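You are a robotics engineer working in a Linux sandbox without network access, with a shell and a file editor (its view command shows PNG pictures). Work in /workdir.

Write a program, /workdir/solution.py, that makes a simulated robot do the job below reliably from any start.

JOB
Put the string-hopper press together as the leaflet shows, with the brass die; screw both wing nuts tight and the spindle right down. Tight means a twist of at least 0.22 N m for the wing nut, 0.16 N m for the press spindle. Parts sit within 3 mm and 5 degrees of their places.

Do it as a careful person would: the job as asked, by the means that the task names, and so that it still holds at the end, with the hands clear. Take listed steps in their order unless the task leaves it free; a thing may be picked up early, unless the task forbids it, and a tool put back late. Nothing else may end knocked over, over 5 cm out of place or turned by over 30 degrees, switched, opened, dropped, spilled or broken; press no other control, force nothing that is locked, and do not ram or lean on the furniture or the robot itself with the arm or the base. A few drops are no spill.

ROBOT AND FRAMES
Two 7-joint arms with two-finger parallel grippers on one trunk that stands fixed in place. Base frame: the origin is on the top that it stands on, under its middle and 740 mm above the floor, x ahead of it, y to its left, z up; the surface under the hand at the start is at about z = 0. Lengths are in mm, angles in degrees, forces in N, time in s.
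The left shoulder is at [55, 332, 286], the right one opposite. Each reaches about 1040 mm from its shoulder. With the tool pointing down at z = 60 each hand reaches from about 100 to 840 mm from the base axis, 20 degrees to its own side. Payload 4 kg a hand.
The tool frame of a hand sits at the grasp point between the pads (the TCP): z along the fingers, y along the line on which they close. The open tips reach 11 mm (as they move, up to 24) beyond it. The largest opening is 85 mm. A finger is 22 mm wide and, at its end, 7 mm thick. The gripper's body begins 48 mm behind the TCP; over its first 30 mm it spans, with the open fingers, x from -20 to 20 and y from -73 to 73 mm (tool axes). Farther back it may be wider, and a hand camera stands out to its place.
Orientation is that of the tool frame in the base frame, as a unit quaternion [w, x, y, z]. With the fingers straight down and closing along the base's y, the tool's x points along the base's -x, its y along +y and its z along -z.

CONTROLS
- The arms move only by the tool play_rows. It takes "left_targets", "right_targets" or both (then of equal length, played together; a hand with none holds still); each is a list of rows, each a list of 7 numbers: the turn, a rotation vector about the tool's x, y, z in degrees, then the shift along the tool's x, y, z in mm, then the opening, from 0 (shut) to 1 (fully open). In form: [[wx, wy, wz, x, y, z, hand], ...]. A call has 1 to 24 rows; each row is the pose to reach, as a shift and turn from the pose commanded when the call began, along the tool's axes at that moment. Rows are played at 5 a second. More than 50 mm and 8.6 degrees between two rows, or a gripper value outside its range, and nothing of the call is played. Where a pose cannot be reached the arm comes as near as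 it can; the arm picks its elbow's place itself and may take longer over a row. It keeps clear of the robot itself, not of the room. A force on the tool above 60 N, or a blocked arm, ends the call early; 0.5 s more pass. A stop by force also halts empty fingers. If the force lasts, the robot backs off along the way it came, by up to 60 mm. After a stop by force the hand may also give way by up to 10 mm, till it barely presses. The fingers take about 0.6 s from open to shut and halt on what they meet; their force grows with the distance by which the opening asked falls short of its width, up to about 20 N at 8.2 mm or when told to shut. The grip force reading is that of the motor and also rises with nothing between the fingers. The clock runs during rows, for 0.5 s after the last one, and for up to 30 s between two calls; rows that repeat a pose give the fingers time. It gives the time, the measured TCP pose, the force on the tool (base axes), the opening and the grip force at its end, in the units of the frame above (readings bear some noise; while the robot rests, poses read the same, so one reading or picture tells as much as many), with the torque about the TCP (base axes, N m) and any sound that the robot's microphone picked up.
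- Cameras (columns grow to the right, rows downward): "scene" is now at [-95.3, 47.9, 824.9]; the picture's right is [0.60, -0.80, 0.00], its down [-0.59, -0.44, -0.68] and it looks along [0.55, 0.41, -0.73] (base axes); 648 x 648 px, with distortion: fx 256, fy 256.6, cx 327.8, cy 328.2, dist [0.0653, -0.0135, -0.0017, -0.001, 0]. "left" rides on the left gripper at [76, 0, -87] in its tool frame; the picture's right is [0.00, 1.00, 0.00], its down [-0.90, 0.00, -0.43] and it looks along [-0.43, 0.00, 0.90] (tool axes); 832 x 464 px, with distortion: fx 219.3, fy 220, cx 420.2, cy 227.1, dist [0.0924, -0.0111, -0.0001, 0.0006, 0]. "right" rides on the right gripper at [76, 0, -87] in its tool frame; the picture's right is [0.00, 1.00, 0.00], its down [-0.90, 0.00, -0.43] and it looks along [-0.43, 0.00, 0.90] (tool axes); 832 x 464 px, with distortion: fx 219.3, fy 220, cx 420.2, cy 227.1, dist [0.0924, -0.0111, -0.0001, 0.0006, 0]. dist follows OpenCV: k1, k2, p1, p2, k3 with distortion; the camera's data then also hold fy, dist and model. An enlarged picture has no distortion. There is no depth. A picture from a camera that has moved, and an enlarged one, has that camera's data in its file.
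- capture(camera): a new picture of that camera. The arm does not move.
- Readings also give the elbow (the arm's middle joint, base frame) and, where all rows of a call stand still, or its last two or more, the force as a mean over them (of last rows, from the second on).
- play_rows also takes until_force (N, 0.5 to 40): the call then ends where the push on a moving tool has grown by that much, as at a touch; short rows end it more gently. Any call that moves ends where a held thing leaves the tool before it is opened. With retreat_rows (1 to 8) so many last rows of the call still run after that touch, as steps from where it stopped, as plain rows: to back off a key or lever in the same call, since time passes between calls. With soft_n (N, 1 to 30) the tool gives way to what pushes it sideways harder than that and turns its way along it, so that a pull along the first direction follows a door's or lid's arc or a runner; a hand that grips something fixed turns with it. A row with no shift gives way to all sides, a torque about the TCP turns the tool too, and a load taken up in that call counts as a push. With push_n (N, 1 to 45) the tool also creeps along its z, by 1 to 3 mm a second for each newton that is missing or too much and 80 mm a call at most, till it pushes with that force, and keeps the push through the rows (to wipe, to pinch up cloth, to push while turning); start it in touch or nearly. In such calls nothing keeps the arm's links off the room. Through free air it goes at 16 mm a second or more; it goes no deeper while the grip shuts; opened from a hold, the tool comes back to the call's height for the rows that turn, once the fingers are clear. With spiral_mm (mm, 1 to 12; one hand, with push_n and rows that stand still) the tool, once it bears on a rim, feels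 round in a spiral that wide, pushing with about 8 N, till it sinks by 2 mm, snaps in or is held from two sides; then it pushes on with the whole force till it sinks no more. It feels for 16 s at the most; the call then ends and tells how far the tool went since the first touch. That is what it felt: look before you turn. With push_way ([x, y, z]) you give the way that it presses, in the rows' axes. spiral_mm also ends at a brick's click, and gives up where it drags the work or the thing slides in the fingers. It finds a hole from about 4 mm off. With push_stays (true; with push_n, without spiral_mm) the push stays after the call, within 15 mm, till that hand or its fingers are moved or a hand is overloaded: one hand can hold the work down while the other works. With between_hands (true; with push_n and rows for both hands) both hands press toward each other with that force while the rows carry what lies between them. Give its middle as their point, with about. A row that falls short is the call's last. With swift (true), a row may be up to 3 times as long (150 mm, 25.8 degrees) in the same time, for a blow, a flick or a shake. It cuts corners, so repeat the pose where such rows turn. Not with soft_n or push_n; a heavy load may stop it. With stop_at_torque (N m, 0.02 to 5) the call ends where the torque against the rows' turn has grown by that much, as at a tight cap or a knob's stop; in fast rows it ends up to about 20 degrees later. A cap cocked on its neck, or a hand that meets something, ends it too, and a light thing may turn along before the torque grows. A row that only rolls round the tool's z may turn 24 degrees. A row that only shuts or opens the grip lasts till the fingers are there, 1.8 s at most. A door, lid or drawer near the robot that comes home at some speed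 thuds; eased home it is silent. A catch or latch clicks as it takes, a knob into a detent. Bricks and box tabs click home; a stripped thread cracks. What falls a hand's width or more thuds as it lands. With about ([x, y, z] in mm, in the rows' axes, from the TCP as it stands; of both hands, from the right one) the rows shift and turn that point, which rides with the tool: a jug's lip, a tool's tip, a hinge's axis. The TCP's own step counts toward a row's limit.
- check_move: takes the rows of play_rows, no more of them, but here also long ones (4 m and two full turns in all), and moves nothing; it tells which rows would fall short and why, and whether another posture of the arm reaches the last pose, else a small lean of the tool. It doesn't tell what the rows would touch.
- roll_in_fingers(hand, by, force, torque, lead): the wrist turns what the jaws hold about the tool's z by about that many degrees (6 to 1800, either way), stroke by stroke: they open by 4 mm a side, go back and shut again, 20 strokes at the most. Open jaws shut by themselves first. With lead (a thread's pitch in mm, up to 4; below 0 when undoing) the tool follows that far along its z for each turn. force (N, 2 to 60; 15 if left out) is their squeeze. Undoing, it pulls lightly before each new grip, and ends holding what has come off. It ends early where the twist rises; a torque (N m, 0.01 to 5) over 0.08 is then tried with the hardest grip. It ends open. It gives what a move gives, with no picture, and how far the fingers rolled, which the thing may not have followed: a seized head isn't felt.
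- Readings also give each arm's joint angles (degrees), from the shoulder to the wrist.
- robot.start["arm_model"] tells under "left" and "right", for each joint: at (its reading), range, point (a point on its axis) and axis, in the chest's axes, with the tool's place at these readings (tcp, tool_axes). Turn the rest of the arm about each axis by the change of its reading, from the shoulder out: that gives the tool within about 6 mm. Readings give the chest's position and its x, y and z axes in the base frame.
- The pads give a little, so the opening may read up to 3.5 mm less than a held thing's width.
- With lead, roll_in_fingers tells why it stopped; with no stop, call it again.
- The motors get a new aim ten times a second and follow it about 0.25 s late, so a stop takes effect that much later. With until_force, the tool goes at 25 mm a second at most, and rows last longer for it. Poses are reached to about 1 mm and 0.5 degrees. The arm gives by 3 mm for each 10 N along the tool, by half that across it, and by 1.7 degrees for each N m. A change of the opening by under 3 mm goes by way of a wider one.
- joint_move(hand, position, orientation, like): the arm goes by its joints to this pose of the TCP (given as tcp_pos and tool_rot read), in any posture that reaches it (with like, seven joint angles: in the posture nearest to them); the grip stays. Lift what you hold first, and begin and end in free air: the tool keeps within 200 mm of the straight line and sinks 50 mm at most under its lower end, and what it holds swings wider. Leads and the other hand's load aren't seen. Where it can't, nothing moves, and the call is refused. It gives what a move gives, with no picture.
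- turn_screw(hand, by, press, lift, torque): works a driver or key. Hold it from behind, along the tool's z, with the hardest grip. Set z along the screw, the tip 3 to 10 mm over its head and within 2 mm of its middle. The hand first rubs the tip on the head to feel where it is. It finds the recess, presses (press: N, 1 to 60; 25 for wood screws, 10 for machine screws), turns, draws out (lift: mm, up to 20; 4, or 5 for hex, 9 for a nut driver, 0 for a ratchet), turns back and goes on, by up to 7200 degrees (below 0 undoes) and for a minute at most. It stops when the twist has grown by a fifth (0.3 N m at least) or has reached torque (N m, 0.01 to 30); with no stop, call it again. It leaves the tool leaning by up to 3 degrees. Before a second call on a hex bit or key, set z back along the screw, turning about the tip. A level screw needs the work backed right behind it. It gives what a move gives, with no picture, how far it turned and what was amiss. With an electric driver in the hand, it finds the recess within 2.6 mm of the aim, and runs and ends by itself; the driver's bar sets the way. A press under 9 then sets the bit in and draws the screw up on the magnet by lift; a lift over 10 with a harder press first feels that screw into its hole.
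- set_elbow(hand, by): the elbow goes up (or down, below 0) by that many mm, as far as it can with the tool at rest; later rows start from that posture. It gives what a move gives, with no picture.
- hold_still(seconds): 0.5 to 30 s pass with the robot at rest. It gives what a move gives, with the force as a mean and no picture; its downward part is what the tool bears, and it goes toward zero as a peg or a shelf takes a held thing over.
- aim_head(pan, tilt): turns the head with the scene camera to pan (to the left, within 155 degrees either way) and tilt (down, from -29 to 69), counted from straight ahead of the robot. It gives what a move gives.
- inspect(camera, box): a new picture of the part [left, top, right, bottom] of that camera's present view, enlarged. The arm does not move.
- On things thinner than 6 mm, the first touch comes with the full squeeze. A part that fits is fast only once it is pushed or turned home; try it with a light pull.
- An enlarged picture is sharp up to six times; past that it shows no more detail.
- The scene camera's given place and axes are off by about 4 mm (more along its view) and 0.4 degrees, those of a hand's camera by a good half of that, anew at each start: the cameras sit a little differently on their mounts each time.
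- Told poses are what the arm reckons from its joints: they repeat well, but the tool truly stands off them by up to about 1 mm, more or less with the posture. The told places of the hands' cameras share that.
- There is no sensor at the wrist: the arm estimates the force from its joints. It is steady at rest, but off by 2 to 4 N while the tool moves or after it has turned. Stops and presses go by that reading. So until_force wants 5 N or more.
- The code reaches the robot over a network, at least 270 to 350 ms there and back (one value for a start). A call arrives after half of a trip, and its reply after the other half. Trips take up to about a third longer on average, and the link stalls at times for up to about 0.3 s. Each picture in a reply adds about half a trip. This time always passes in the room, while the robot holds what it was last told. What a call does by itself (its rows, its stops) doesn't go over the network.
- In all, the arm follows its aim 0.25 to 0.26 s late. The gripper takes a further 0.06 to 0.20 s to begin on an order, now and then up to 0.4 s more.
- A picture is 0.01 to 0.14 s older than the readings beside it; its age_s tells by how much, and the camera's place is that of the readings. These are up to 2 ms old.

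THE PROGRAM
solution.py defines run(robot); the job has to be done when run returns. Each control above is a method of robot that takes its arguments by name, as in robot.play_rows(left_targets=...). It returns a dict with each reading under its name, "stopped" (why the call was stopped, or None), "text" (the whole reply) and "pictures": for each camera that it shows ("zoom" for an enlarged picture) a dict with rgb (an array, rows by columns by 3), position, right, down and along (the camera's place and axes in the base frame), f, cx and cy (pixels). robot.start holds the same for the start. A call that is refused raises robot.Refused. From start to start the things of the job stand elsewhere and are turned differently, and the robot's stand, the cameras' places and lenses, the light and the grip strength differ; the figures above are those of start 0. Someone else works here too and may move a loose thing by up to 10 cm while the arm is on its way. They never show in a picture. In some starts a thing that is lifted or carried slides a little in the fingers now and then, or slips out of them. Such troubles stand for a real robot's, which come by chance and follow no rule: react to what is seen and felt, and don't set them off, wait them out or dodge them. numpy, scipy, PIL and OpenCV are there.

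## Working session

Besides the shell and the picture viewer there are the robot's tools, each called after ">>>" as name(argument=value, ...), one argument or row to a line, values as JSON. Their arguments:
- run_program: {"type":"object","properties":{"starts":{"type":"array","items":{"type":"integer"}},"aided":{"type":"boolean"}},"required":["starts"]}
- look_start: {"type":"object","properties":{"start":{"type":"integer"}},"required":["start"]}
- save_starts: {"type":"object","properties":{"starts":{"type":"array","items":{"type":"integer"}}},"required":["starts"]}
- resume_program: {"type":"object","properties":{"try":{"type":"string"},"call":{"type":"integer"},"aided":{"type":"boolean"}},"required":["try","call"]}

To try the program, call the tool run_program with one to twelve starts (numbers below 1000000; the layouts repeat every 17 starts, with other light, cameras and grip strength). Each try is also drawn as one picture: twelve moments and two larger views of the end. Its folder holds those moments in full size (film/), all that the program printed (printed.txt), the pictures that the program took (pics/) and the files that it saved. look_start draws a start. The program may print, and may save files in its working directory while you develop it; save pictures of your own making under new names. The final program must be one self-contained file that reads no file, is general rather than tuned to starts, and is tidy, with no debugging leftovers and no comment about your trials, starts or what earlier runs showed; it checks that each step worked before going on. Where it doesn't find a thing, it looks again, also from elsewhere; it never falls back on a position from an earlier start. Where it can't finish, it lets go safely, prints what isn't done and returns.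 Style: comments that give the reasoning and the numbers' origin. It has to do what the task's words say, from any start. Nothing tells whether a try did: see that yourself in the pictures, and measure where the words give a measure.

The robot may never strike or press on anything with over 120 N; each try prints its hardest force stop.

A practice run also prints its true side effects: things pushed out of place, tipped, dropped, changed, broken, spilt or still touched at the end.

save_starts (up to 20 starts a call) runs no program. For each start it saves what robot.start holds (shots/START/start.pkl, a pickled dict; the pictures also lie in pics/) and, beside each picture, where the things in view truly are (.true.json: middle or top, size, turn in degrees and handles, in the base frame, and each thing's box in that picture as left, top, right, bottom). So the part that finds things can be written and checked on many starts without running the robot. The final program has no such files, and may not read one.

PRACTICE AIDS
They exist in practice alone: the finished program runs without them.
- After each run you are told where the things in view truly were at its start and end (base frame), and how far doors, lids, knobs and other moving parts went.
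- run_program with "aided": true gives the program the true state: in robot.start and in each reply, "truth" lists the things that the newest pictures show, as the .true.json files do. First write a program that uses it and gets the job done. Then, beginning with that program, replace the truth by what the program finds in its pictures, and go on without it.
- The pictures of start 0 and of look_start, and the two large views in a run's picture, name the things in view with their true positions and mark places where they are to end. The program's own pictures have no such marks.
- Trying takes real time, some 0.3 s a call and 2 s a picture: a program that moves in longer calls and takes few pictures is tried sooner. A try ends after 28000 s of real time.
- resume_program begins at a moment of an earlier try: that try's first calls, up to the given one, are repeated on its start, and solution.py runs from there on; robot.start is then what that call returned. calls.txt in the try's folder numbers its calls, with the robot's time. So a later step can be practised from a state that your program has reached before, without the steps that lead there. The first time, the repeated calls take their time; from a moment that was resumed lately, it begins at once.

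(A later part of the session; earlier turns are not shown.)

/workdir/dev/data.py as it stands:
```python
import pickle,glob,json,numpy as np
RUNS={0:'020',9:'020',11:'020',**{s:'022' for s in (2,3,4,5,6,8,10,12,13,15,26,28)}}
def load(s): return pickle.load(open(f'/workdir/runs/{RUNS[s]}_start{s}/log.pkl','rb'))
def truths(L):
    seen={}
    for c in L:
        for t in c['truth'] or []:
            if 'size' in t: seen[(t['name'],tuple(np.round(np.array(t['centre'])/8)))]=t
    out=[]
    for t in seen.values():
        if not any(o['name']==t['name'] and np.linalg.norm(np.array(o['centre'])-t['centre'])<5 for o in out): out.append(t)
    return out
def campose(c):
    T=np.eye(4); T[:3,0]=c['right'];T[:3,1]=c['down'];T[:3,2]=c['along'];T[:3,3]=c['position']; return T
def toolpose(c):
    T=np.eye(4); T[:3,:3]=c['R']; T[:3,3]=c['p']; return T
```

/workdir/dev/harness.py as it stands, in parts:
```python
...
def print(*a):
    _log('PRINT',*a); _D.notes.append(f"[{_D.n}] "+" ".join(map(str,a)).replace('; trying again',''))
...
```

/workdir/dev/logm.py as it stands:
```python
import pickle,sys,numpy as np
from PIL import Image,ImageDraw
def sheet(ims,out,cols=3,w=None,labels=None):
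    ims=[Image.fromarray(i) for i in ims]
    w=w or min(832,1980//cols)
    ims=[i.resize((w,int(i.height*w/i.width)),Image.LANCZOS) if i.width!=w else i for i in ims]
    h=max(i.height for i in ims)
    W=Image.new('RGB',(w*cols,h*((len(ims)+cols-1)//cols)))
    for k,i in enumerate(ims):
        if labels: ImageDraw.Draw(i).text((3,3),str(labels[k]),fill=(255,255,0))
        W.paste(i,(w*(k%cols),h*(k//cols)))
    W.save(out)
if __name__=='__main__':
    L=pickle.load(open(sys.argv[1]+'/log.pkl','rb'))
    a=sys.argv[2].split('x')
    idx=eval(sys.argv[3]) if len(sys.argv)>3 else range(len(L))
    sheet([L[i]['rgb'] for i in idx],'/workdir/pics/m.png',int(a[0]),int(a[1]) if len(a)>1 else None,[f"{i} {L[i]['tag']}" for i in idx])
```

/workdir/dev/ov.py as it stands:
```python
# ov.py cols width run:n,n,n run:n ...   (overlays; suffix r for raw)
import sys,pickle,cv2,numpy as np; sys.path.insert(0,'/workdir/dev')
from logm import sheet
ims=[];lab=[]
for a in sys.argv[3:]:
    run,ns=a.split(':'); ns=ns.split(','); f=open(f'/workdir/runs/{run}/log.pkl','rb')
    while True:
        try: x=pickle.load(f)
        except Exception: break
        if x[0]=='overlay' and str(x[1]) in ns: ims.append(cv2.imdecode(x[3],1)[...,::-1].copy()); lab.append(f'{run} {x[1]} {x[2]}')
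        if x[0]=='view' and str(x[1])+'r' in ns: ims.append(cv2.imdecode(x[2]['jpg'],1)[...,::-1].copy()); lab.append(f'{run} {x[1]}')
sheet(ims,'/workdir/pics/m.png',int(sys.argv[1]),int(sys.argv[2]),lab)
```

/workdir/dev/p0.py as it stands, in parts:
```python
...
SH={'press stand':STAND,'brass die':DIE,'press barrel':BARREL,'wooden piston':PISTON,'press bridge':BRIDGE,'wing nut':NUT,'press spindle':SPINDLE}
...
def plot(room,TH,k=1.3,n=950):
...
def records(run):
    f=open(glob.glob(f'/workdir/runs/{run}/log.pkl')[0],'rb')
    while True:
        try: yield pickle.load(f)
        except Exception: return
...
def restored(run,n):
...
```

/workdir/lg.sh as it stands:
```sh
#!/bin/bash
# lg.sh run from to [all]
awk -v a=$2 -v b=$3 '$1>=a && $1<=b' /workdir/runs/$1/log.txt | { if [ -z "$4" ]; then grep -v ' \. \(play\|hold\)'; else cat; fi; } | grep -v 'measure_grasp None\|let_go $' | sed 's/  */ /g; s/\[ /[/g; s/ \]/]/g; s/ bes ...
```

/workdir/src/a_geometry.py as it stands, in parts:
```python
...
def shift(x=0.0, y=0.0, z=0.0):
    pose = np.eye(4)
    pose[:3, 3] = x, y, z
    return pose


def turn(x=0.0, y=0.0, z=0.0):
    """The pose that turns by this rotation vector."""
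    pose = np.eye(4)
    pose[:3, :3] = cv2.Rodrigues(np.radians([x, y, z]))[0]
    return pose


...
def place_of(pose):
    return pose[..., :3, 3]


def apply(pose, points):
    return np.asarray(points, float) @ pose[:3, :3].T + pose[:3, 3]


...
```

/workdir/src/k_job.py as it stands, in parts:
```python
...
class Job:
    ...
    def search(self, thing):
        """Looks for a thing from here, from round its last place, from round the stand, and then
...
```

```bash
cd /workdir; ./lg.sh 031_start46 78 200 | grep -v "False\|refused" | cut -c1-200 | head -60; ./lg.sh 031_start46 78 200 | grep -c refused;  echo; ./lg.sh 031_start47 155 185 1 | cut -c1-200 | head -30
```

```text
 79 239.1 pick brass die w56.551134357541684 [203.1 515.6 21.7] h45.0 l165.1
 83 307.1 recognise -> brass die True [213.7 527. -0.7] h0.1 l0.1 m0.88 s0.58 p252 n10 | true [213. 527. 8.] y129.0 t0 err [0.8 0. -0.6]
 86 311.1 PRINT brass die: it is not where it was; trying again
 86 311.1 recover 
 88 314.8 search brass die
 88 314.8 change_to left
 92 316.1 recognise -> brass die True [262.4 459.7 -0.6] h0.0 l0.1 m0.83 s1.00 p360 n9 | true [262. 461. 8.] y130.0 t0 err [0.4 -1.3 -0.6]
 94 316.1 next_move -> left w58 c0.0 [262.4 460.7 28.7] h90.0 l165.0 => [404.4 511.1 94.7] h-16.2 l165.1 True
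 94 316.1 pick brass die w58 [262.4 460.7 28.7] h90.0 l165.0
 98 325.4 recognise -> brass die True [262.3 460.1 -0.7] h0.0 l0.0 m0.85 s1.00 p393 n10 | true [262. 461. 8.] y130.0 t0 err [0.3 -0.9 -0.7]
 101 329.4 recognise -> brass die True [262.1 460. -0.3] h-0.0 l0.0 m0.85 s1.00 p378 n10 | true [262. 461. 8.] y130.0 t0 err [0.1 -1. -0.3]
 103 335.4 put brass die checkpoint 103
 103 335.4 put brass die
 104 335.4 next_move -> left w58 c0.0 [262.9 461.5 28.9] h89.9 l165.2 => [403.9 513. 94.7] h103.5 l165.3 True
 104 335.4 insert brass die
 108 341.8 measure_grasp -> moved [0.7 -0.2 -0.1] [0.1 -0.1 -0.1] [404.9 510.3 96.9] h13.5 l0.4 m0.83 s0.84 p312 n2 | true [405. 511. 105.] y143.0 t0 err [-0.1 -0.8 -0.1]
 109 341.8 measure_stand -> [402.6 510.6 -0.6] h133.2 l0.1 m0.79 s0.37 p474 n2 | true [402. 511. 97.] y-47.0 t0 err [0.5 -0.5 -0.6]
 115 352.8 search brass die
 115 352.8 change_to left
 117 354.1 recognise -> brass die True [403. 510.7 65.6] h133.2 l0.1 m0.85 s0.93 p352 n20 | true [403. 511. 74.] y143.0 t0 err [-0. -0.3 -0.4]
 117 354.1 mount barrel checkpoint 117
 119 354.1 next_move -> left w51 c0.0 [242.8 551.5 50.6] h74.8 l177.5 => [402.6 510.5 118.] h-1.8 l180.0 True
 119 354.1 pick barrel w51 [242.8 551.5 50.6] h74.8 l177.5
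 123 361.9 PRINT barrel: it is not where it was; trying again
 123 361.9 recover 
 125 365.4 search barrel
 125 365.4 change_to left
 129 366.8 recognise -> barrel True [471.2 630.2 55.5] h-180.0 l179.8 m0.85 s0.60 p201 n11 | true [471. 631. 28.] y167.0 t0 err [0.1 -0.7 -0.2]
 132 366.8 pick barrel w51 [467.8 636.1 50.6] h-60.1 l135.1
 137 381.0 recognise -> barrel True [471.6 629.9 0.4] h-0.1 l0.4 m0.80 s1.00 p332 n9 | true [471. 631. 28.] y167.0 t0 err [0.5 -1. 0.4]
 137 381.0 PRINT barrel: it is not where it was; trying again
 137 381.0 recover 
 139 384.8 search barrel
 139 384.8 change_to left
 141 386.1 recognise -> barrel True [471.8 629.9 0.4] h-0.1 l0.3 m0.80 s1.00 p329 n10 | true [471. 631. 28.] y167.0 t0 err [0.8 -1. 0.4]
 143 386.1 next_move -> left w51 c0.0 [471.7 630. 50.] h-0.1 l179.7 => [402.6 510.5 118.] h-1.8 l180.0 True
 143 386.1 pick barrel w51 [471.7 630. 50.] h-0.1 l179.7
 147 394.0 recognise -> barrel True [471. 630. -0.1] h-0.0 l0.1 m0.84 s1.00 p362 n10 | true [471. 631. 28.] y167.0 t0 err [0.1 -1. -0.1]
 150 398.0 recognise -> barrel True [471. 630. -0.2] h-0.0 l0.1 m0.80 s1.00 p330 n10 | true [471. 631. 28.] y167.0 t0 err [0.1 -1. -0.2]
 152 403.8 put barrel checkpoint 152
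 152 403.8 put barrel
 153 403.8 next_move -> left w51 c0.0 [471. 629.7 49.7] h-0.0 l179.9 => [402.5 510.2 118.3] h-1.8 l179.8 True
 153 403.8 insert barrel
 157 410.0 measure_grasp -> moved [-0.2 -0.2 -0.] [0.1 -0.2 0.] [402.6 510.5 106.7] h-1.9 l0.1 m0.75 s0.60 p179 n2 | true [402. 511. 135.] y165.0 t0 err [0.7 -0.6 -0.3]
 158 410.0 measure_stand -> [403. 510.8 -0.9] h133.5 l0.3 m0.71 s0.46 p501 n2 | true [402. 511. 97.] y-47.0 t0 err [0.7 -0.6 -1.]
 162 418.6 search barrel
 162 418.6 change_to left
 164 419.9 recognise -> barrel True [403.1 510.1 68.6] h-1.8 l0.4 m0.80 s0.92 p295 n20 | true [403. 511. 97.] y165.0 t0 err [0.2 -0.7 -0.4]
 164 419.9 mount piston checkpoint 164
 166 419.9 next_move -> left w24 c0.0 [560.7 692.9 82.8] h30.0 l179.9 => [402.7 510.5 150.9] h-1.6 l180.0 True
 166 419.9 pick piston w24 [560.7 692.9 82.8] h30.0 l179.9
 170 428.0 recognise -> piston True [560.5 692.6 -0.] h0.0 l0.2 m0.76 s1.00 p311 n10 | true [560. 694. 36.] y-98.0 t0 err [0.4 -1.4 -0.]
 173 432.0 recognise -> piston True [560.3 692.7 -0.4] h0.0 l0.2 m0.75 s1.00 p290 n9 | true [560. 694. 36.] y-98.0 t0 err [0. -1.5 -0.8]
 175 437.2 put piston checkpoint 175
 175 437.2 put piston
 176 437.2 next_move -> left w24 c0.0 [559.1 693.1 83.3] h30.0 l179.9 => [402.1 511.3 151.7] h13.4 l179.9 True
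 176 437.2 insert piston
 180 443.8 measure_grasp -> moved [-0.4 0.6 -0.2] [-0.1 -0. 0.] [402.3 510.3 147.8] h-16.4 l0.3 m0.70 s0.79 p204 n2 | true [402. 511. 185.] y-114.0 t0 err [0.2 -0.7 -1.2]
 181 443.8 measure_stand -> [402.9 510.9 -1.] h133.3 l0.1 m0.65 s0.70 p691 n2 | true [402. 511. 97.] y-47.0 t0 err [0.8 -0.3 -1.]
 188 459.7 search piston
1

 158 242.4 next_move -> left w39.62246139473717 c3 [221.2 445.3 30.3] h100.9 l149.9 => [363.3 726.8 30.7] h7.0 l150.0 False
 158 242.4 pick wing nut w39.62246139473717 [221.2 445.3 30.3] h100.9 l149.9
 160 251.8 . play [211.8 493.6 116.5] F [2.7 0.9 -2.9] T [-0.27 0.61 -0.34] w 40.9 q [-51 28 24 126 -27 60 -5]
 161 253.1 . hold [212. 493.8 116.8] F [2.5 0.5 -2.5] T [-0.21 0.66 -0.38] w 40.9 q [-51 28 24 126 -27 60 -5]
 162 253.1 recognise -> wing nut True [222.4 432.9 -0.3] h168.6 l0.0 m0.74 s1.00 p116 n16 | true [222. 433. 12.] y169.0 t0 err [0.4 -0.2 -0.]
 163 255.8 . play [215.5 467. 69.4] F [2.4 1.6 -1.4] T [-0.46 0.61 -0.3] w 53.5 q [-52 34 20 132 -34 50 1]
 164 257.2 . hold [215.8 467.2 69.3] F [1.9 1.6 -1.4] T [-0.39 0.57 -0.27] w 53.5 q [-52 34 20 132 -34 50 1]
 165 257.2 recognise -> wing nut True [222.3 433. -0.3] h168.3 l0.1 m0.72 s1.00 p109 n16 | true [222. 433. 12.] y169.0 t0 err [0.4 -0.2 -0.1]
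 166 261.3 . play [220.8 444.7 30.1] F [0.3 -1.8 0.4] T [0.34 -0.11 0.04] w 53.5 q [-52 40 15 136 -42 40 6]
 167 262.9 . play [220.9 445.1 30.8] F [1.3 -2.1 1.9] T [0.39 -0.03 0.04] w 4.3 q [-52 40 15 136 -42 40 6]
 168 264.5 . play [219.9 444.6 30.7] F [-0.5 -2.9 -0.8] T [0.23 -0.13 0.] w 54.1 q [-52 40 15 136 -42 40 7]
 169 266.2 . play [216. 466.6 70.1] F [-0.7 -2.2 -1.7] T [0.16 -0.22 -0.09] w 54.1 q [-51 33 20 132 -34 49 0]
 169 266.2 PRINT wing nut: the fingers did not close on it; trying again
 169 266.2 recover 
 170 267.5 . hold [215.9 466.5 69.8] F [0. -2.4 -1.5] T [0.19 -0.15 -0.14] w 54.1 q [-51 33 20 132 -34 49 0]
 171 268.9 . play [212.5 481. 95.4] F [-0.4 -2.9 -1.3] T [0.29 -0.14 0.04] w 54.1 q [-51 30 23 129 -30 55 -3]
 171 268.9 search wing nut
 171 268.9 change_to left
 172 270.3 . hold [212.4 481.1 95.7] F [-0.1 -2.7 -1.2] T [0.3 -0.11 0.07] w 54.1 q [-51 30 23 129 -30 55 -3]
 173 270.3 recognise -> wing nut True [224.5 421.3 -0.5] h100.3 l0.2 m0.66 s1.00 p93 n16 | true [224. 422. 12.] y101.0 t0 err [0.5 -0.7 -0.2]
 177 270.3 next_move -> left w19 c0.0 [223.7 425.9 28.2] h100.4 l150.0 => [476.2 426.6 28.7] h15.0 l150.0 False
 177 270.3 pick wing nut w19 [223.7 425.9 28.2] h100.4 l150.0
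 179 275.9 . play [215.1 475.3 114.9] F [1.5 -1.9 1.4] T [0.35 0.14 -0.08] w 54.1 q [-49 27 24 128 -28 59 -6]
 180 277.2 . hold [215. 475.4 114.7] F [1.2 -2.4 1.5] T [0.41 -0.1 -0.01] w 54.1 q [-49 27 24 128 -28 59 -6]
 181 277.2 recognise -> wing nut True [224.6 420.6 -1.2] h100.7 l0.5 m0.72 s1.00 p103 n16 | true [224. 422. 12.] y101.0 t0 err [0.8 -1.4 -0.9]
 182 280.0 . play [219.8 447.7 66.2] F [0.2 -1.6 0.] T [0.22 -0.04 -0.03] w 33.3 q [-49 33 19 134 -36 47 0]
 183 281.3 . hold [219.8 447.8 66.3] F [0.1 -1.8 0.1] T [0.22 0.04 -0.03] w 33.3 q [-49 33 19 135 -36 47 0]
 184 281.3 recognise -> wing nut True [224.3 420.9 -0.6] h101.6 l0.1 m0.72 s1.00 p95 n16 | true [224. 422. 12.] y101.0 t0 err [0.4 -1.8 -0.8]
 185 285.2 . play [223.7 425.3 27.7] F [-0.3 1.6 0.8] T [0.17 -0.22 0.32] w 33.3 q [-52 40 14 138 -46 38 8]
```

```bash
cd /workdir; ./lg.sh 031_start46 0 60 | grep -i "barrel\|die" | cut -c1-200; python3 dev/ov.py 3 430 031_start44:421,455,418,587,594 031_start46:$(./lg.sh 031_start46 0 60 | grep "barrel True" | awk '{print $1}')
```

```text
 15 23.3 recognise -> brass die True [214.6 527.2 -0.8] h0.1 l0.1 m0.82 s1.00 p377 n9 | true [213. 527. 8.] y129.0 t0 err [1.6 0.2 -0.8]
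 16 23.3 recognise -> barrel True [242.4 549.4 1.] h-0.2 l2.5 m0.55 s0.96 p166 n11 | true [471. 631. 28.] y167.0 t0 err [-228.3 -80.4 1.]
 55 83.8 mount brass die checkpoint 55
```

View /workdir/pics/m.png

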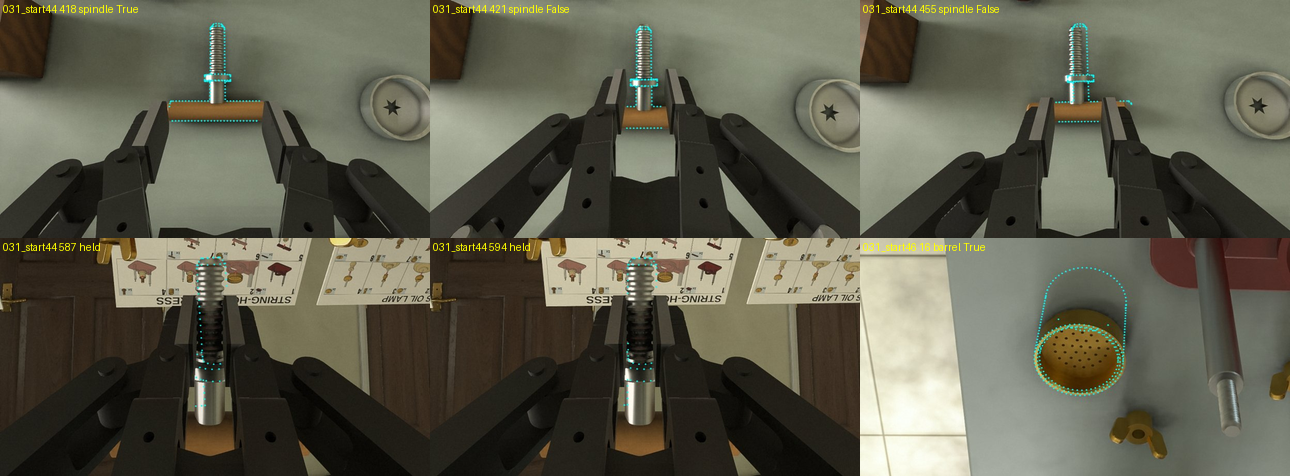

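```bash
cd /workdir; python3 - <<'EOF'
import re,glob,collections
D=collections.defaultdict(list)
for f in sorted(glob.glob('runs/028_*/log.txt')+glob.glob('runs/031_*/log.txt')):
    for l in open(f):
        m=re.search(r' insert (.*)',l)
        if m: part=m[1]
        m=re.search(r'next_move -> \S+ w(\S+) c(\S+)',l)
        if m: w=m[1][:4]+'c'+m[2][:3]
        m=re.search(r'measure_grasp -> moved (.*?\]) (.*?\]) .* l(\S+) m(\S+) s(\S+) p(\S+) n\d+ \| true .* t(\d+) err (.*)',l)
        if m: D[part].append((int(m[6]),f"m{m[4]} s{m[5]} w{w} l{m[3]}/t{m[7]} e{m[8]} mv{m[1]}{m[2]} {f[5:-8]}".replace('  ',' ')))
for k,v in D.items():
    print(k,len(v)); [print('  ',*x) for x in sorted(v)[:14 if k=='spindle' else 2]]
EOF
grep -n "change_to right\|right w" runs/031_*/log.txt | cut -c1-150 | head; ./lg.sh 031_start42 0 4 1 | cut -c1-250; ./lg.sh 031_start44 0 4 1 | cut -c1-250
```

```text
brass die 22
   244 m0.72 s0.79 w58c0.0 l0.2/t0 e[ 0.3 -0.1 0. ] mv[-0.3 0.3 -0.2][0.1 0. 0. ] 028_start6
   245 m0.70 s0.82 w58c0.0 l0.4/t0 e[-0.4 0.2 -0.6] mv[ 0.2 -0.2 0.1][-0.2 0.1 0. ] 031_start39
barrel 22
   62 m0.53 s0.72 w51c0.0 l0.2/t0 e[ 0.4 -0.3 -0.5] mv[ 0.2 0.1 -0. ][ 0.1 -0.1 -0. ] 031_start43
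   146 m0.66 s0.60 w51c0.0 l0.3/t0 e[-0.4 -0.2 -0.5] mv[-0.1 0.1 0.1][ 0.1 -0. -0. ] 028_start12
piston 49
   157 m0.61 s0.78 w24c0.0 l1.1/t1 e[-0.5 -0.2 0.2] mv[-0.6 0.2 -0.7][ 0.6 0.9 -0. ] 028_start0
   160 m0.59 s0.83 w24c0.0 l0.5/t1 e[ 0. -0.3 -1.1] mv[-0.8 -1.4 -1. ][-1.2 0.7 -0. ] 028_start10
bridge 20
   169 m0.59 s0.78 w26c0.0 l1.3/t0 e[ 0.3 -0.1 -0.4] mv[0.2 0.1 0. ][-0.2 0.1 -0. ] 028_start6
   179 m0.67 s0.58 w26c0.0 l0.2/t0 e[ 0.7 -0.5 -0.7] mv[-0.3 -0.5 0.1][-0.  0. -0.2] 031_start62
wing nut 36
   72 m0.69 s0.81 w19c0.0 l0.2/t0 e[0.1 0.2 0.2] mv[ 0.3 -0.1 0.4][ 0.3 0.1 -7. ] 028_start4
   80 m0.72 s0.83 w19c0.0 l0.4/t0 e[ 0.5 0.9 -0.6] mv[-0.4 0.1 0. ][ 0.2 0.4 -6.3] 031_start55
spindle 24
   12 m0.33 s0.32 w13.4c0.0 l7.8/t2 e[ 3.1 1.8 -0.5] mv[-0. -0. -0.][-0. -0. 0.] 031_start44
   15 m0.37 s0.28 w13.4c0.0 l6.7/t2 e[ 2.3 -0.6 -1. ] mv[-1.1 6.3 0.2][ 6.8 -0.1 -0.1] 031_start44
   16 m0.35 s0.62 w18c0.0 l8.0/t14 e[-1.4 -4.3 -6.6] mv[12.5 -1.  4.4][-0.4 -8.1 2.7] 028_start6
   28 m0.45 s0.29 w13.4c0.0 l8.8/t2 e[ 3.1 -3.  1.5] mv[ 0. -0.1 0.1][ 0.1 0.3 -0. ] 028_start3
   28 m0.52 s0.23 w13.4c0.0 l1.4/t0 e[-0.8 1.4 0.2] mv[-0.1 0.5 0.3][ 1.3 0.5 -0. ] 028_start5
   30 m0.54 s0.23 w13.4c0.0 l1.3/t0 e[0.9 1.5 0.3] mv[ 0.3 0.3 -0. ][ 1.4 0.1 -0.1] 028_start9
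   34 m0.56 s0.24 w13.4c0.0 l1.4/t1 e[ 0.  1.3 -0.2] mv[0.7 0.4 0.2][ 1.1 0.1 -0.1] 028_start6
   35 m0.50 s0.30 w13.4c0.0 l1.4/t2 e[ 0.4 -0.6 0.1] mv[ 0.7 0.9 -0.3][ 1.6 -0.4 0.2] 031_start39
   36 m0.50 s0.31 w13.4c0.0 l0.6/t1 e[ 0.  0.3 -0.3] mv[-0.1 0.2 0.2][0.5 0.3 0.2] 028_start12
   37 m0.51 s0.30 w13.4c0.0 l3.9/t2 e[ 6.6 -9.1 1.2] mv[-0.7 -0.  0.1][0.1 0.4 0.1] 028_start3
   39 m0.57 s0.27 w13.4c0.0 l3.6/t4 e[-0.5 0.4 0.3] mv[0. 1. 1.2][ 2.  0.1 -0. ] 028_start3
   40 m0.54 s0.30 w13.4c0.0 l6.9/t0 e[ 1.1 -1.4 -0.1] mv[-1.  0.  0.2][ 0.2 0.6 -0.1] 031_start47
   41 m0.52 s0.32 w13.4c0.0 l0.2/t0 e[ 0.6 -0.2 -0.3] mv[-0.3 0.1 0.3][ 0.3 0.2 -0.2] 028_start8
   41 m0.58 s0.28 w13.4c0.0 l1.7/t2 e[ 1. -0.5 0.4] mv[-0.3 0.7 0. ][ 1.8 -0.3 0. ] 031_start37
runs/031_start42/log.txt:441: 383  755.3   next_move -> right w13.4 c0.0 [321.3 254.8  26.3] h-130.3 l144.3 => [359.7 583.9 213.6] h61.6 l120.0 True
runs/031_start42/log.txt:442: 383  755.3   change_to right
runs/031_start42/log.txt:450: 393  771.7   next_move -> right w13.4 c0.0 [321.3 254.8  26.3] h-130.3 l144.3 => [359.7 583.9 213.6] h61.6 l120.0 True
runs/031_start42/log.txt:463: 404  793.3       next_move -> right w13.4 c0.0 [322.1 255.1  27.5] h-130.1 l144.3 => [358.9 582.9 213.6] h61.9 l119.9 Tr
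runs/031_start42/log.txt:479: 416  814.4     change_to right
runs/031_start43/log.txt:53:  65   94.3   next_move -> right w58 c0.0 [ 142.2 -576.9   28.5] h-74.9 l135.0 => [ 204.1 -400.3   94.8] h-5.2 l135.1 True
runs/031_start43/log.txt:66:  76  116.0       next_move -> right w58 c0.0 [ 141.7 -576.    29. ] h-75.1 l135.3 => [ 204.8 -400.5   95.4] h-5.2 l135.3 
runs/031_start43/log.txt:81:  87  134.9     change_to right
runs/031_start43/log.txt:85:  91  136.3   next_move -> right w51 c0.0 [ 281.5 -564.5   48.2] h29.8 l120.1 => [ 207.6 -400.7  117.1] h-5.3 l120.0 True
runs/031_start43/log.txt:97: 101  153.9       next_move -> right w51 c0.0 [ 280.7 -563.9   48.2] h30.2 l120.1 => [ 207.3 -400.6  117.3] h-5.1 l120.1 T
 1 4.3 . play [168.8 662.5 317.] F [-0.3 0.5 1.5] T [-0.08 -0.03 -0.02] w 85.2 q [-56 6 18 99 -2 76 -106]
 2 7.7 . play [168.8 662.5 317.] F [0.4 0.9 1.7] T [-0.14 0.12 -0.04] w 85.2 q [-56 6 18 99 -2 76 -106]
 3 9.0 . hold [168.8 662.5 317.] F [-0.1 1. 1.5] T [-0.16 0.05 -0.02] w 85.2 q [-56 6 18 99 -2 76 -106]
 4 13.4 . play [407.3 772.1 359.9] F [1.6 -2.6 0.6] T [0.31 0.4 -0.09] w 85.2 q [-54 37 -6 45 4 98 -7]
 1 4.2 . play [206.1 780.8 271.7] F [-0.4 -0.8 -1.] T [0.04 -0.11 0.13] w 85.2 q [-62 24 16 83 -7 74 -102]
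 2 7.5 . play [206.2 780.8 271.7] F [-0.3 -1. 0.3] T [0.26 -0.06 0.09] w 85.2 q [-62 24 16 83 -7 74 -102]
 3 8.9 . hold [206.1 780.8 271.7] F [-0.4 -0.6 0.2] T [0.13 -0.1 0.09] w 85.2 q [-62 24 16 83 -7 74 -102]
 4 13.1 . play [333.8 812.3 359.8] F [0.2 -0.9 0.] T [-0.05 0.07 0.04] w 85.2 q [-64 36 -9 47 5 98 -8]
```

View /workdir/runs/031_start42/film.png

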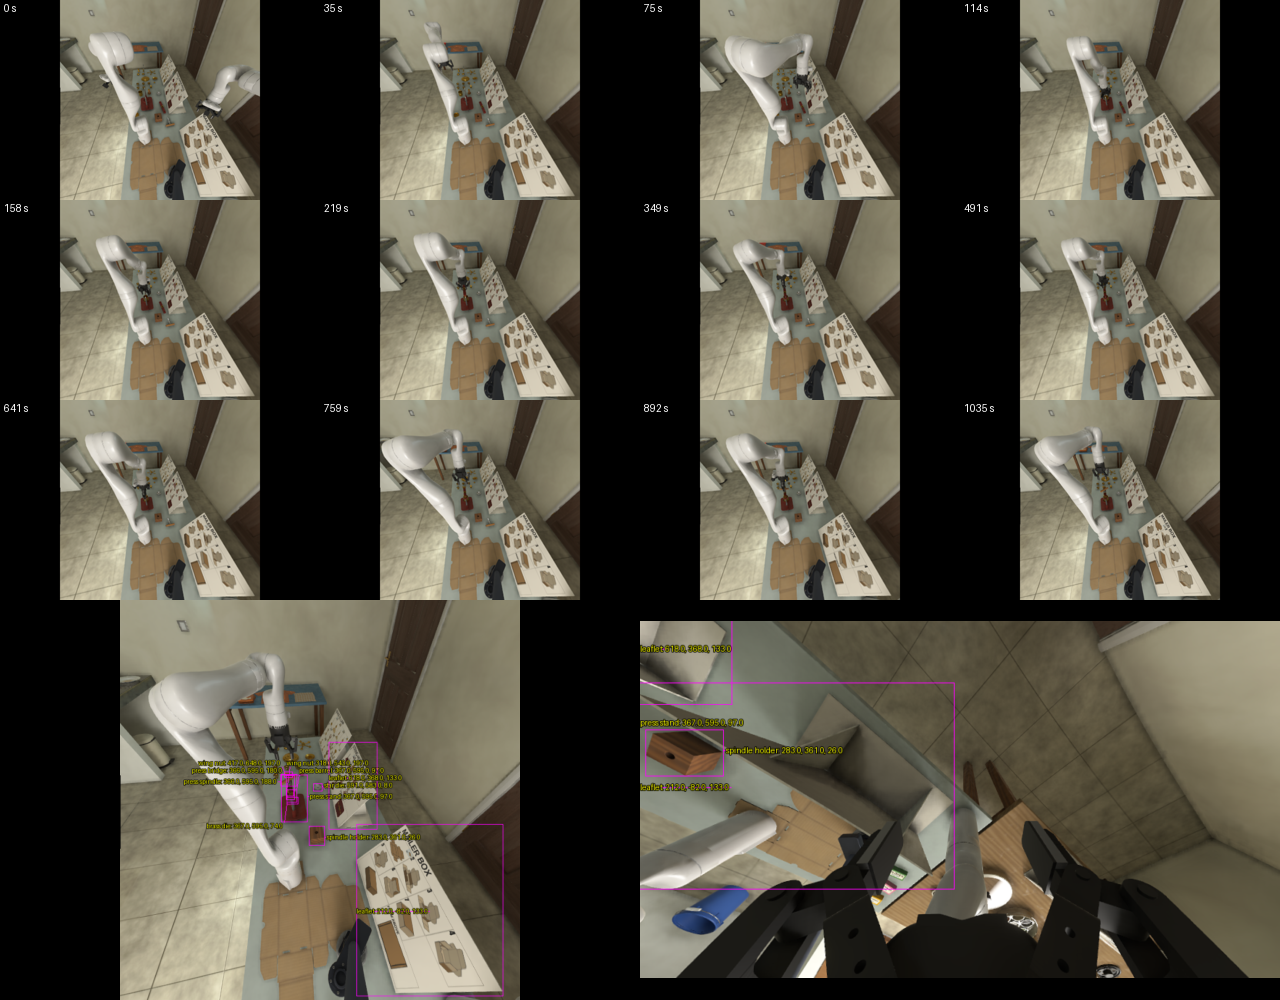

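```bash
cd /workdir; cat > dev/mv.py <<'EOF'
# which non-job things moved, and when
import sys,glob,pickle,numpy as np
JOB={'brass die','press barrel','wooden piston','press bridge','wing nut','press spindle'}
for d in sorted(glob.glob('/workdir/runs/'+sys.argv[1])):
    f=open(d+'/log.pkl','rb'); seen=[]; out=[]
    while True:
        try: x=pickle.load(f)
        except Exception: break
        if x[0]!='view': continue
        for t in x[6] or ():
            if t['name'] in JOB or 'centre' not in t: continue
            c=np.array(t['centre']); m=[s for s in seen if s[0]==t['name'] and np.linalg.norm(s[1]-c)<35]
            if not m: seen.append([t['name'],c,x[1]]); continue
            s=m[0]
            if np.linalg.norm(s[1]-c)>1.5: out.append(f"{t['name']} {s[1].astype(int)}@{s[2]}->{(c-s[1]).astype(int)}@{x[1]}"); s[1]=c
            s[2]=x[1]
    print(d.split('/')[-1],'; '.join(out))
EOF
python3 dev/mv.py '031_*'; python3 dev/mv.py '028_*' | cut -c1-300; python3 - <<'EOF'
import pickle,glob
for f in sorted(glob.glob('/workdir/shots/*/start.pkl')):
    s=pickle.load(open(f,'rb')); print(f.split('/')[-2],s['left_tcp_pos'],s['right_tcp_pos'],s['left_tool_rot'],s['right_tool_rot'])
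EOF
head -8 runs/031_start42/calls.txt | cut -c1-250
```

```text
031_start37 
031_start39 
031_start40 
031_start42 leaflet [218 -93 133]@330->[-6 11  0]@432
031_start43 
031_start44 leaflet [218 -91 133]@153->[-2  3  0]@230
031_start46 leaflet [ 252 -122  133]@386->[ 1 -2  0]@487
031_start47 leaflet [218 -91 133]@202->[-1  2  0]@319
031_start55 
031_start62 
028_start0 
028_start10 
028_start11 
028_start12 
028_start13 
028_start2 
028_start3 
028_start4 
028_start5 
028_start6 
028_start8 
028_start9 
0 [168.2, 662.5, 349.1] [368.7, 72.7, 345.8] [0.0, -0.001, 1.0, -0.001] [0.0, 0.0, 1.0, 0.001]
10 [207.6, 781.2, 306.7] [375.7, 20.4, 346.9] [0.0, 0.001, 1.0, 0.0] [0.0, 0.001, 1.0, 0.0]
11 [168.7, 662.5, 344.0] [376.0, 0.1, 341.4] [0.0, 0.001, 1.0, 0.0] [0.0, 0.0, 1.0, 0.0]
12 [384.3, 495.0, 316.8] [375.9, 3.7, 276.6] [-0.001, -0.001, 1.0, -0.001] [0.0, 0.0, 1.0, 0.0]
13 [419.2, 466.6, 366.3] [373.3, 48.8, 283.5] [0.001, 0.0, 1.0, 0.0] [0.001, 0.0, 1.0, 0.0]
15 [168.3, 662.3, 334.4] [370.5, 67.0, 300.4] [0.0, 0.001, 1.0, 0.0] [0.001, 0.0, 1.0, 0.001]
17 [164.9, 653.6, 354.3] [376.8, 5.1, 304.7] [0.0, 0.0, 1.0, 0.0] [0.001, 0.001, 1.0, 0.0]
19 [402.8, 480.6, 310.6] [375.4, 17.1, 276.5] [0.0, 0.0, 1.0, 0.0] [0.0, 0.0, 1.0, -0.001]
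2 [428.4, 460.6, 369.2] [369.7, 65.6, 303.8] [0.001, -0.001, 1.0, -0.001] [-0.001, 0.001, 1.0, 0.0]
21 [457.6, -43.2, 372.0] [434.6, -614.8, 272.0] [0.0, 0.0, 1.0, 0.0] [0.0, 0.001, 1.0, 0.0]
26 [456.2, -57.9, 372.2] [484.1, -528.3, 333.3] [0.0, 0.0, 1.0, 0.0] [0.0, 0.001, 1.0, -0.001]
28 [207.3, 781.5, 293.5] [369.3, 71.6, 361.0] [0.0, 0.001, 1.0, 0.0] [0.0, 0.0, 1.0, 0.0]
3 [168.2, 662.6, 327.8] [373.1, 49.2, 328.2] [0.0, 0.0, 1.0, 0.0] [0.0, 0.0, 1.0, 0.0]
38 [456.7, -58.7, 371.0] [380.5, -480.2, 352.5] [0.0, 0.0, 1.0, 0.0] [0.0, 0.0, 1.0, 0.0]
4 [459.9, -0.5, 369.9] [476.4, -581.8, 275.1] [0.0, 0.0, 1.0, 0.0] [-0.001, -0.001, 1.0, 0.001]
45 [205.2, 780.4, 280.2] [370.8, 63.2, 352.8] [0.0, 0.0, 1.0, 0.0] [0.001, 0.0, 1.0, 0.001]
5 [435.6, 451.2, 342.2] [376.0, 11.4, 295.2] [0.0, 0.0, 1.0, 0.0] [0.0, 0.0, 1.0, 0.0]
6 [419.9, 624.2, 278.4] [373.8, 43.0, 270.9] [0.0, 0.0, 1.0, 0.0] [0.0, 0.0, 1.0, 0.0]
8 [73.1, 804.7, 294.2] [370.3, 67.8, 370.0] [0.0, 0.0, 1.0, 0.0] [0.0, 0.0, 1.0, 0.0]
9 [451.4, -84.6, 300.6] [413.7, -455.9, 317.5] [-0.001, 0.0, 1.0, 0.0] [0.0, 0.0, 1.0, 0.0]
1 4.3 s play_rows
2 7.7 s play_rows
3 9.0 s hold_still
4 13.4 s play_rows
5 14.6 s hold_still
6 14.9 s inspect
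7 15.4 s capture
8 17.1 s play_rows
```

```bash
cd /workdir; ./lg.sh 031_start44 153 230 | grep -v "recog\|search\|change_to\|measure" | cut -c1-170;  ./lg.sh 031_start44 153 232 1 | grep " play" | awk '{print $1,$5,$6,$7,"F",$9,$10,$11, "q",$(NF-6),$(NF-5),$(NF-4),$(NF-3),$(NF-2),$(NF-1),$NF}' | head -32 | paste - - | cut -c1-220; echo; ./lg.sh 031_start47 200 319 | grep "next_move" | cut -c1-170
```

```text
 153 229.1 mount wing nut checkpoint 153
 155 229.1 next_move -> right w19 c0.0 [168.9 387. 28.3] h135.6 l164.9 => [398. 338.2 28.6] h30.0 l165.0 False
 163 249.2 pads [-0.2 -0. -2.8] [0.2 0.1 -0.1] 0.83
 164 249.2 refused right hand would fall short: row 7, 8, 9, 10, 11, 12 (row 7: the arm would meet the other arm; short by 30.0 mm and 7.0 degrees; no clear posture reach
 165 249.2 refused right hand would fall short: row 18, 19 (row 18: the arm would meet the robot's body; short by 8.0 mm and 4.0 degrees; no clear posture reaches the las
 167 249.2 next_move -> right w19 c1.0 [169.4 387.8 28.3] h-20.4 l164.9 => [397.7 339. 28.6] h-171.0 l165.0 False
 167 249.2 pick wing nut w19 [169.4 387.8 28.3] h-20.4 l164.9
 176 268.5 put wing nut checkpoint 176
 176 268.5 put wing nut
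 177 268.5 next_move -> right w19 c1.0 [168.3 388.2 28.9] h-19.9 l165.2 => [398.3 338.5 29.4] h-170.9 l165.2 False
 185 286.4 next_move -> left w19 c0.0 [399.8 338.4 25.9] h-14.2 l179.7 => [304.3 671.2 217.7] h146.5 l180.0 True
 194 307.0 next_move -> left w19 c0.0 [399.8 338.4 25.9] h-14.2 l179.7 => [304.3 671.2 217.7] h146.5 l180.0 True
 194 307.0 pick wing nut w19 [399.8 338.4 25.9] h-14.2 l179.7
 203 324.9 put wing nut checkpoint 203
 203 324.9 put wing nut
 206 324.9 next_move -> left w19 c0.0 [398.9 338.9 25.6] h-14.2 l179.8 => [459.7 599.7 26.1] h0.0 l179.9 False
 215 338.5 next_move -> left w19 c0.0 [460.5 599.9 26.5] h0.5 l179.9 => [304.3 671.2 217.7] h146.5 l180.0 True
 215 338.5 pick wing nut w19 [460.5 599.9 26.5] h0.5 l179.9
 224 354.4 put wing nut checkpoint 224
 224 354.4 put wing nut
 225 354.4 next_move -> left w19 c0.0 [460.5 600.4 26.7] h0.6 l179.9 => [304.1 670.9 217.8] h146.6 l179.8 True
 225 354.4 insert wing nut
157 [299.7 598.2 359.9] F [-0.5 3.2 -0.2] q [-64 7 -19 90 2 83 -3]	158 [105.7 585.8 421.] F [0.2 3.3 0.7] q [-86 -7 -5 92 -1 95 1]
160 [389.4 -72.9 419.3] F [4.6 -0.8 4.9] q [50 15 17 69 -4 97 4]	161 [198.9 212.5 360.] F [4.2 -1.3 3.] q [78 36 6 46 -4 98 2]
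169 [193.1 379. 125.9] F [4.8 -1.1 3.3] q leant on something, up to 10 N	172 [180.8 384.8 72.9] F [4.7 0.3 4.4] q trunk or arm so far: 41 N
175 [168.4 388. 29.3] F [0.5 -1.4 0.2] q trunk or arm so far: 57 N	176 [168.3 388.2 28.9] F [0.4 -1. 0.1] q trunk or arm so far: 58 N
179 [279.3 367.6 119.1] F [-1.1 0.1 -1.5] q trunk or arm so far: 58 N	180 [397.4 338.2 48.7] F [-5.4 -0.1 -3.] q trunk or arm so far: 58 N
181 [397.8 338.4 29.] F [1. -1.1 -1.1] q tool changed by as much as was	182 [398. 337.9 28.9] F [0.1 -0.6 -1.5] q trunk or arm so far: 58 N
183 [386.8 335.5 72.4] F [0.9 -0.4 -0.8] q trunk or arm so far: 58 N	187 [350.5 246.8 127.1] F [2.9 -0.7 2.6] q trunk or arm so far: 58 N
188 [307.3 171.6 360.2] F [5.4 -0.7 1.8] q trunk or arm so far: 58 N	189 [319.4 -329.9 421.6] F [6. -0.4 2.6] q trunk or arm so far: 58 N
191 [233. 523.8 358.9] F [0.6 2.3 0.8] q trunk or arm so far: 58 N	196 [400. 337.1 128.] F [0.7 3.4 -0.4] q trunk or arm so far: 58 N
199 [399.4 337.9 70.] F [0.6 1.1 -0.2] q trunk or arm so far: 58 N	202 [398.9 338.8 25.6] F [-0.2 0.4 -0.7] q trunk or arm so far: 58 N
203 [398.9 338.9 25.6] F [-0.2 0.4 -0.4] q trunk or arm so far: 58 N	208 [459. 599.9 46.3] F [0.9 1.1 0.1] q trunk or arm so far: 58 N
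209 [460.1 599.7 25.5] F [-2.3 -0.5 -0.6] q on the tool changed by as much	210 [460. 599.7 25.5] F [-2. -0.3 -0.6] q trunk or arm so far: 58 N
211 [459.3 599.5 70.8] F [-0.4 -0.1 -1.1] q trunk or arm so far: 58 N	217 [461.1 600.2 126.4] F [-0.5 0. -1.5] q trunk or arm so far: 58 N
220 [460.4 599.7 71.1] F [-0.4 -0.2 -1.9] q trunk or arm so far: 58 N	223 [460.6 600.3 26.8] F [0. 0.8 1.3] q trunk or arm so far: 58 N
224 [460.5 600.4 26.7] F [-0.9 0.5 1.4] q trunk or arm so far: 58 N	227 [403.4 647.7 167.6] F [-2.1 0.2 1.8] q trunk or arm so far: 58 N
228 [304. 671.6 244.7] F [-0.7 0.3 0.5] q trunk or arm so far: 58 N	232 [305.5 671.3 223.] F [-2.6 0.3 -0.2] q trunk or arm so far: 58 N

 208 320.7 next_move -> left w19 c0.0 [471.2 425.4 26.4] h13.6 l179.8 => [429.2 588.6 217.3] h127.6 l179.8 True
 292 543.1 next_move -> right w19 c1.0 [183.4 366.5 26.4] h39.7 l180.0 => [331.5 205. 26.6] h96.0 l180.0 False
 302 562.5 next_move -> right w19 c1.0 [183.4 366.5 26.4] h39.7 l180.0 => [331.5 205. 26.6] h96.0 l180.0 False
 312 581.4 next_move -> right w19 c1.0 [182.7 364.4 26.5] h39.5 l179.8 => [332.6 205. 27.3] h95.9 l179.9 False
 319 594.1 next_move -> left w19 c0.0 [333. 204.4 25.8] h-60.4 l179.8 => [314.2 501.4 217.6] h127.3 l180.0 True
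```

```bash
cd /workdir; for r in runs/028_* runs/031_*; do grep -i "leant\|trunk" $r/log.txt | sed 's/  */ /g; s/\[ /[/g; s/ T \[[^]]*\]//' | awk -v r=${r#runs/} '{m=$0; sub(/.* q \[[^]]*\]/,"",m); gsub(/stopped in row.*/,"",m); if(m!=last) print r, $0; last=m}' | cut -c1-330 | head -7; done
```

```text
031_start42  406 798.6 . play [378.5 441. 139.1] F [-1.4 2.5 -3.1] w 13.6 q [100 70 63 69 102 -25 -64] the right upper arm leant on something, up to 24 N
031_start42  407 802.5 . play [359.7 582.3 253.6] F [-4.3 5.1 -2.1] w 13.6 q [91 76 78 34 102 -35 -173] the right upper arm leant on something, up to 62 N hardest press of base, trunk or arm so far: 62 N
031_start42  408 803.7 . hold [359.7 582.3 253.4] F [-3.4 4.5 -3.2] w 13.6 q [91 76 78 34 102 -35 -173] the right upper arm leant on something, up to 61 N hardest press of base, trunk or arm so far: 62 N
031_start42  411 806.4 . play [360. 582.5 228.8] F [-3.7 4.6 -1.9] w 13.6 q [91 77 76 36 99 -33 -169] the right upper arm leant on something, up to 65 N hardest press of base, trunk or arm so far: 64 N
031_start42  412 807.8 . play [359.4 583.2 230.2] F [-3.1 4.2 -2.4] w 13.6 q [91 77 76 35 100 -33 -169] the right upper arm leant on something, up to 42 N hardest press of base, trunk or arm so far: 64 N
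031_start42  414 811.5 . play [360.7 582.8 214.9] F [-0.2 -0.3 -0.6] w 13.6 q [91 78 75 37 98 -31 -168] the right upper arm leant on something, up to 45 N hardest press of base, trunk or arm so far: 64 N
031_start42  415 812.7 . play [360.6 582.9 215.8] F [0.2 -0.6 1.2] w 27.6 q [91 78 76 36 99 -32 -168] the right upper arm leant on something, up to 44 N hardest press of base, trunk or arm so far: 64 N
031_start44  169 257.8 . play [193.1 379. 125.9] F [4.8 -1.1 3.3] w 85.2 q [75 71 15 19 -30 91 -91] the right upper arm leant on something, up to 10 N
031_start44  170 259.1 . hold [193.3 379. 125.8] F [4.8 -0.9 3.4] w 85.2 q [75 71 15 19 -30 90 -91] the right upper arm leant on something, up to 9 N
031_start44  172 261.7 . play [180.8 384.8 72.9] F [4.7 0.3 4.4] w 33.6 q [76 74 15 22 -30 85 -89] the right upper arm leant on something, up to 41 N hardest press of base, trunk or arm so far: 41 N
031_start44  175 267.1 . play [168.4 388. 29.3] F [0.5 -1.4 0.2] w 33.6 q [78 76 14 26 -30 80 -88] the right upper arm leant on something, up to 57 N hardest press of base, trunk or arm so far: 57 N
031_start44  176 268.5 . play [168.3 388.2 28.9] F [0.4 -1. 0.1] w 17.6 q [78 76 15 26 -30 80 -89] the right upper arm leant on something, up to 58 N hardest press of base, trunk or arm so far: 58 N
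031_start44  180 279.1 . play [397.4 338.2 48.7] F [-5.4 -0.1 -3. ] w 17.6 q [71 72 9 32 5 70 119] hardest press of base, trunk or arm so far: 58 N
031_start44  181 282.4 . play [397.8 338.4 29. ] F [1. -1.1 -1.1] w 17.6 q [70 73 8 32 5 67 119] hardest press of base, trunk or arm so far: 58 N stopped in row 11 (right hand): the force on the tool changed by as much as was asked; the commanded pose now 
031_start46  475 1116.6 . play [453.6 248.2 221.2] F [2.4 2.1 3. ] w 27.2 q [50 69 -71 63 110 102 6] the right upper arm leant on something, up to 5 N
031_start47  304 570.4 . play [183.1 366.3 126.6] F [-0.5 0. 0.6] w 85.1 q [82 68 12 22 -11 89 -38] the right upper arm leant on something, up to 8 N
031_start47  305 571.7 . hold [183.1 366.3 126.7] F [-0.5 0.4 0.8] w 85.1 q [82 68 12 23 -11 89 -38] the right upper arm leant on something, up to 7 N
031_start47  307 574.5 . play [182.8 365.9 72.7] F [-0.7 0.7 0.7] w 33.7 q [82 70 11 30 -11 81 -37] the right upper arm leant on something, up to 21 N
031_start47  308 575.9 . hold [182.9 365.9 72.6] F [-0.8 0.1 0.1] w 33.7 q [82 70 11 30 -11 81 -37] the right upper arm leant on something, up to 20 N
031_start47  310 580.0 . play [182.2 365.5 26.8] F [-1. 0.4 1.6] w 33.7 q [82 72 11 32 -11 76 -37] the right upper arm leant on something, up to 38 N hardest press of base, trunk or arm so far: 38 N
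031_start47  314 587.0 . play [332. 203.7 46. ] F [-0.8 1. 0.7] w 17.5 q [63 54 0 70 1 56 32] the right upper arm leant on something, up to 37 N hardest press of base, trunk or arm so far: 38 N
031_start47  315 590.0 . play [332.8 205.1 26.5] F [1.2 -0.5 0.6] w 17.5 q [62 56 -1 71 0 53 33] hardest press of base, trunk or arm so far: 38 N stopped in row 10 (right hand): the force on the tool changed by as much as was asked; the commanded pose now 
```

```bash
cd /workdir; cat > /tmp/t2.py <<'EOF'
exec(open('/workdir/dev/p0.py').read())
ims=[];lab=[]
for s in (44,62,46,55,43,42):
    run=f'031_start{s}'; n=next(x[1] for x in records(run) if x[0]=='state')
    rb,TH,arms,room,pl=restored(run,n); k=0.3; N=460; im=plot(room,TH,k,N); st=place_of(TH[0].pose)
    px=lambda p:(int(N/2+k*(p[0]-st[0])),int(N/2-k*(p[1]-st[1])))
    cv2.circle(im,(N//2,N//2),int(560*k),(0,0,0),1)
    T={(t['name'],round(t['centre'][0]/40),round(t['centre'][1]/40)):t for x in records(run) if x[0]=='view' for t in x[6] if 'centre' in t and t['centre'][2]>60 and t['name'] not in SH}
    for t in T.values():
        w,h=t['size'][:2]; P=apply(shift(*t['centre'])@turn(z=t.get('yaw',0)),[(a*w/2,b*h/2,0) for a,b in ((1,1),(1,-1),(-1,-1),(-1,1))])
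        cv2.polylines(im,[np.array([px(p) for p in P])],True,(200,0,200),1)
    print(s,[(t['name'],t['centre'],t['size']) for t in T.values()])
    ims.append(im); lab.append(run)
sheet(ims,'/workdir/pics/m.png',3,N,lab)
EOF
python3 /tmp/t2.py
```

```text
44 [('leaflet', [216.0, -88.0, 133.0], [420.0, 193.0, 265.0]), ('leaflet', [666.0, 361.0, 133.0], [420.0, 193.0, 265.0])]
62 [('leaflet', [218.0, -91.0, 133.0], [420.0, 193.0, 265.0]), ('leaflet', [608.0, 310.0, 133.0], [420.0, 193.0, 265.0]), ('lamp foot', [739.0, 958.0, 115.0], [128.0, 128.0, 230.0])]
46 [('leaflet', [253.0, -124.0, 133.0], [420.0, 193.0, 265.0]), ('leaflet', [672.0, 283.0, 133.0], [420.0, 193.0, 265.0]), ('lamp foot', [774.0, 923.0, 115.0], [128.0, 128.0, 230.0])]
55 [('leaflet', [-110.0, -335.0, 133.0], [420.0, 193.0, 265.0]), ('lamp foot', [255.0, -800.0, 115.0], [128.0, 128.0, 230.0]), ('leaflet', [-94.0, -800.0, 133.0], [420.0, 193.0, 265.0])]
43 [('leaflet', [-120.0, -329.0, 133.0], [420.0, 193.0, 265.0])]
42 [('leaflet', [212.0, -82.0, 133.0], [420.0, 193.0, 265.0]), ('leaflet', [618.0, 368.0, 133.0], [420.0, 193.0, 265.0])]
```

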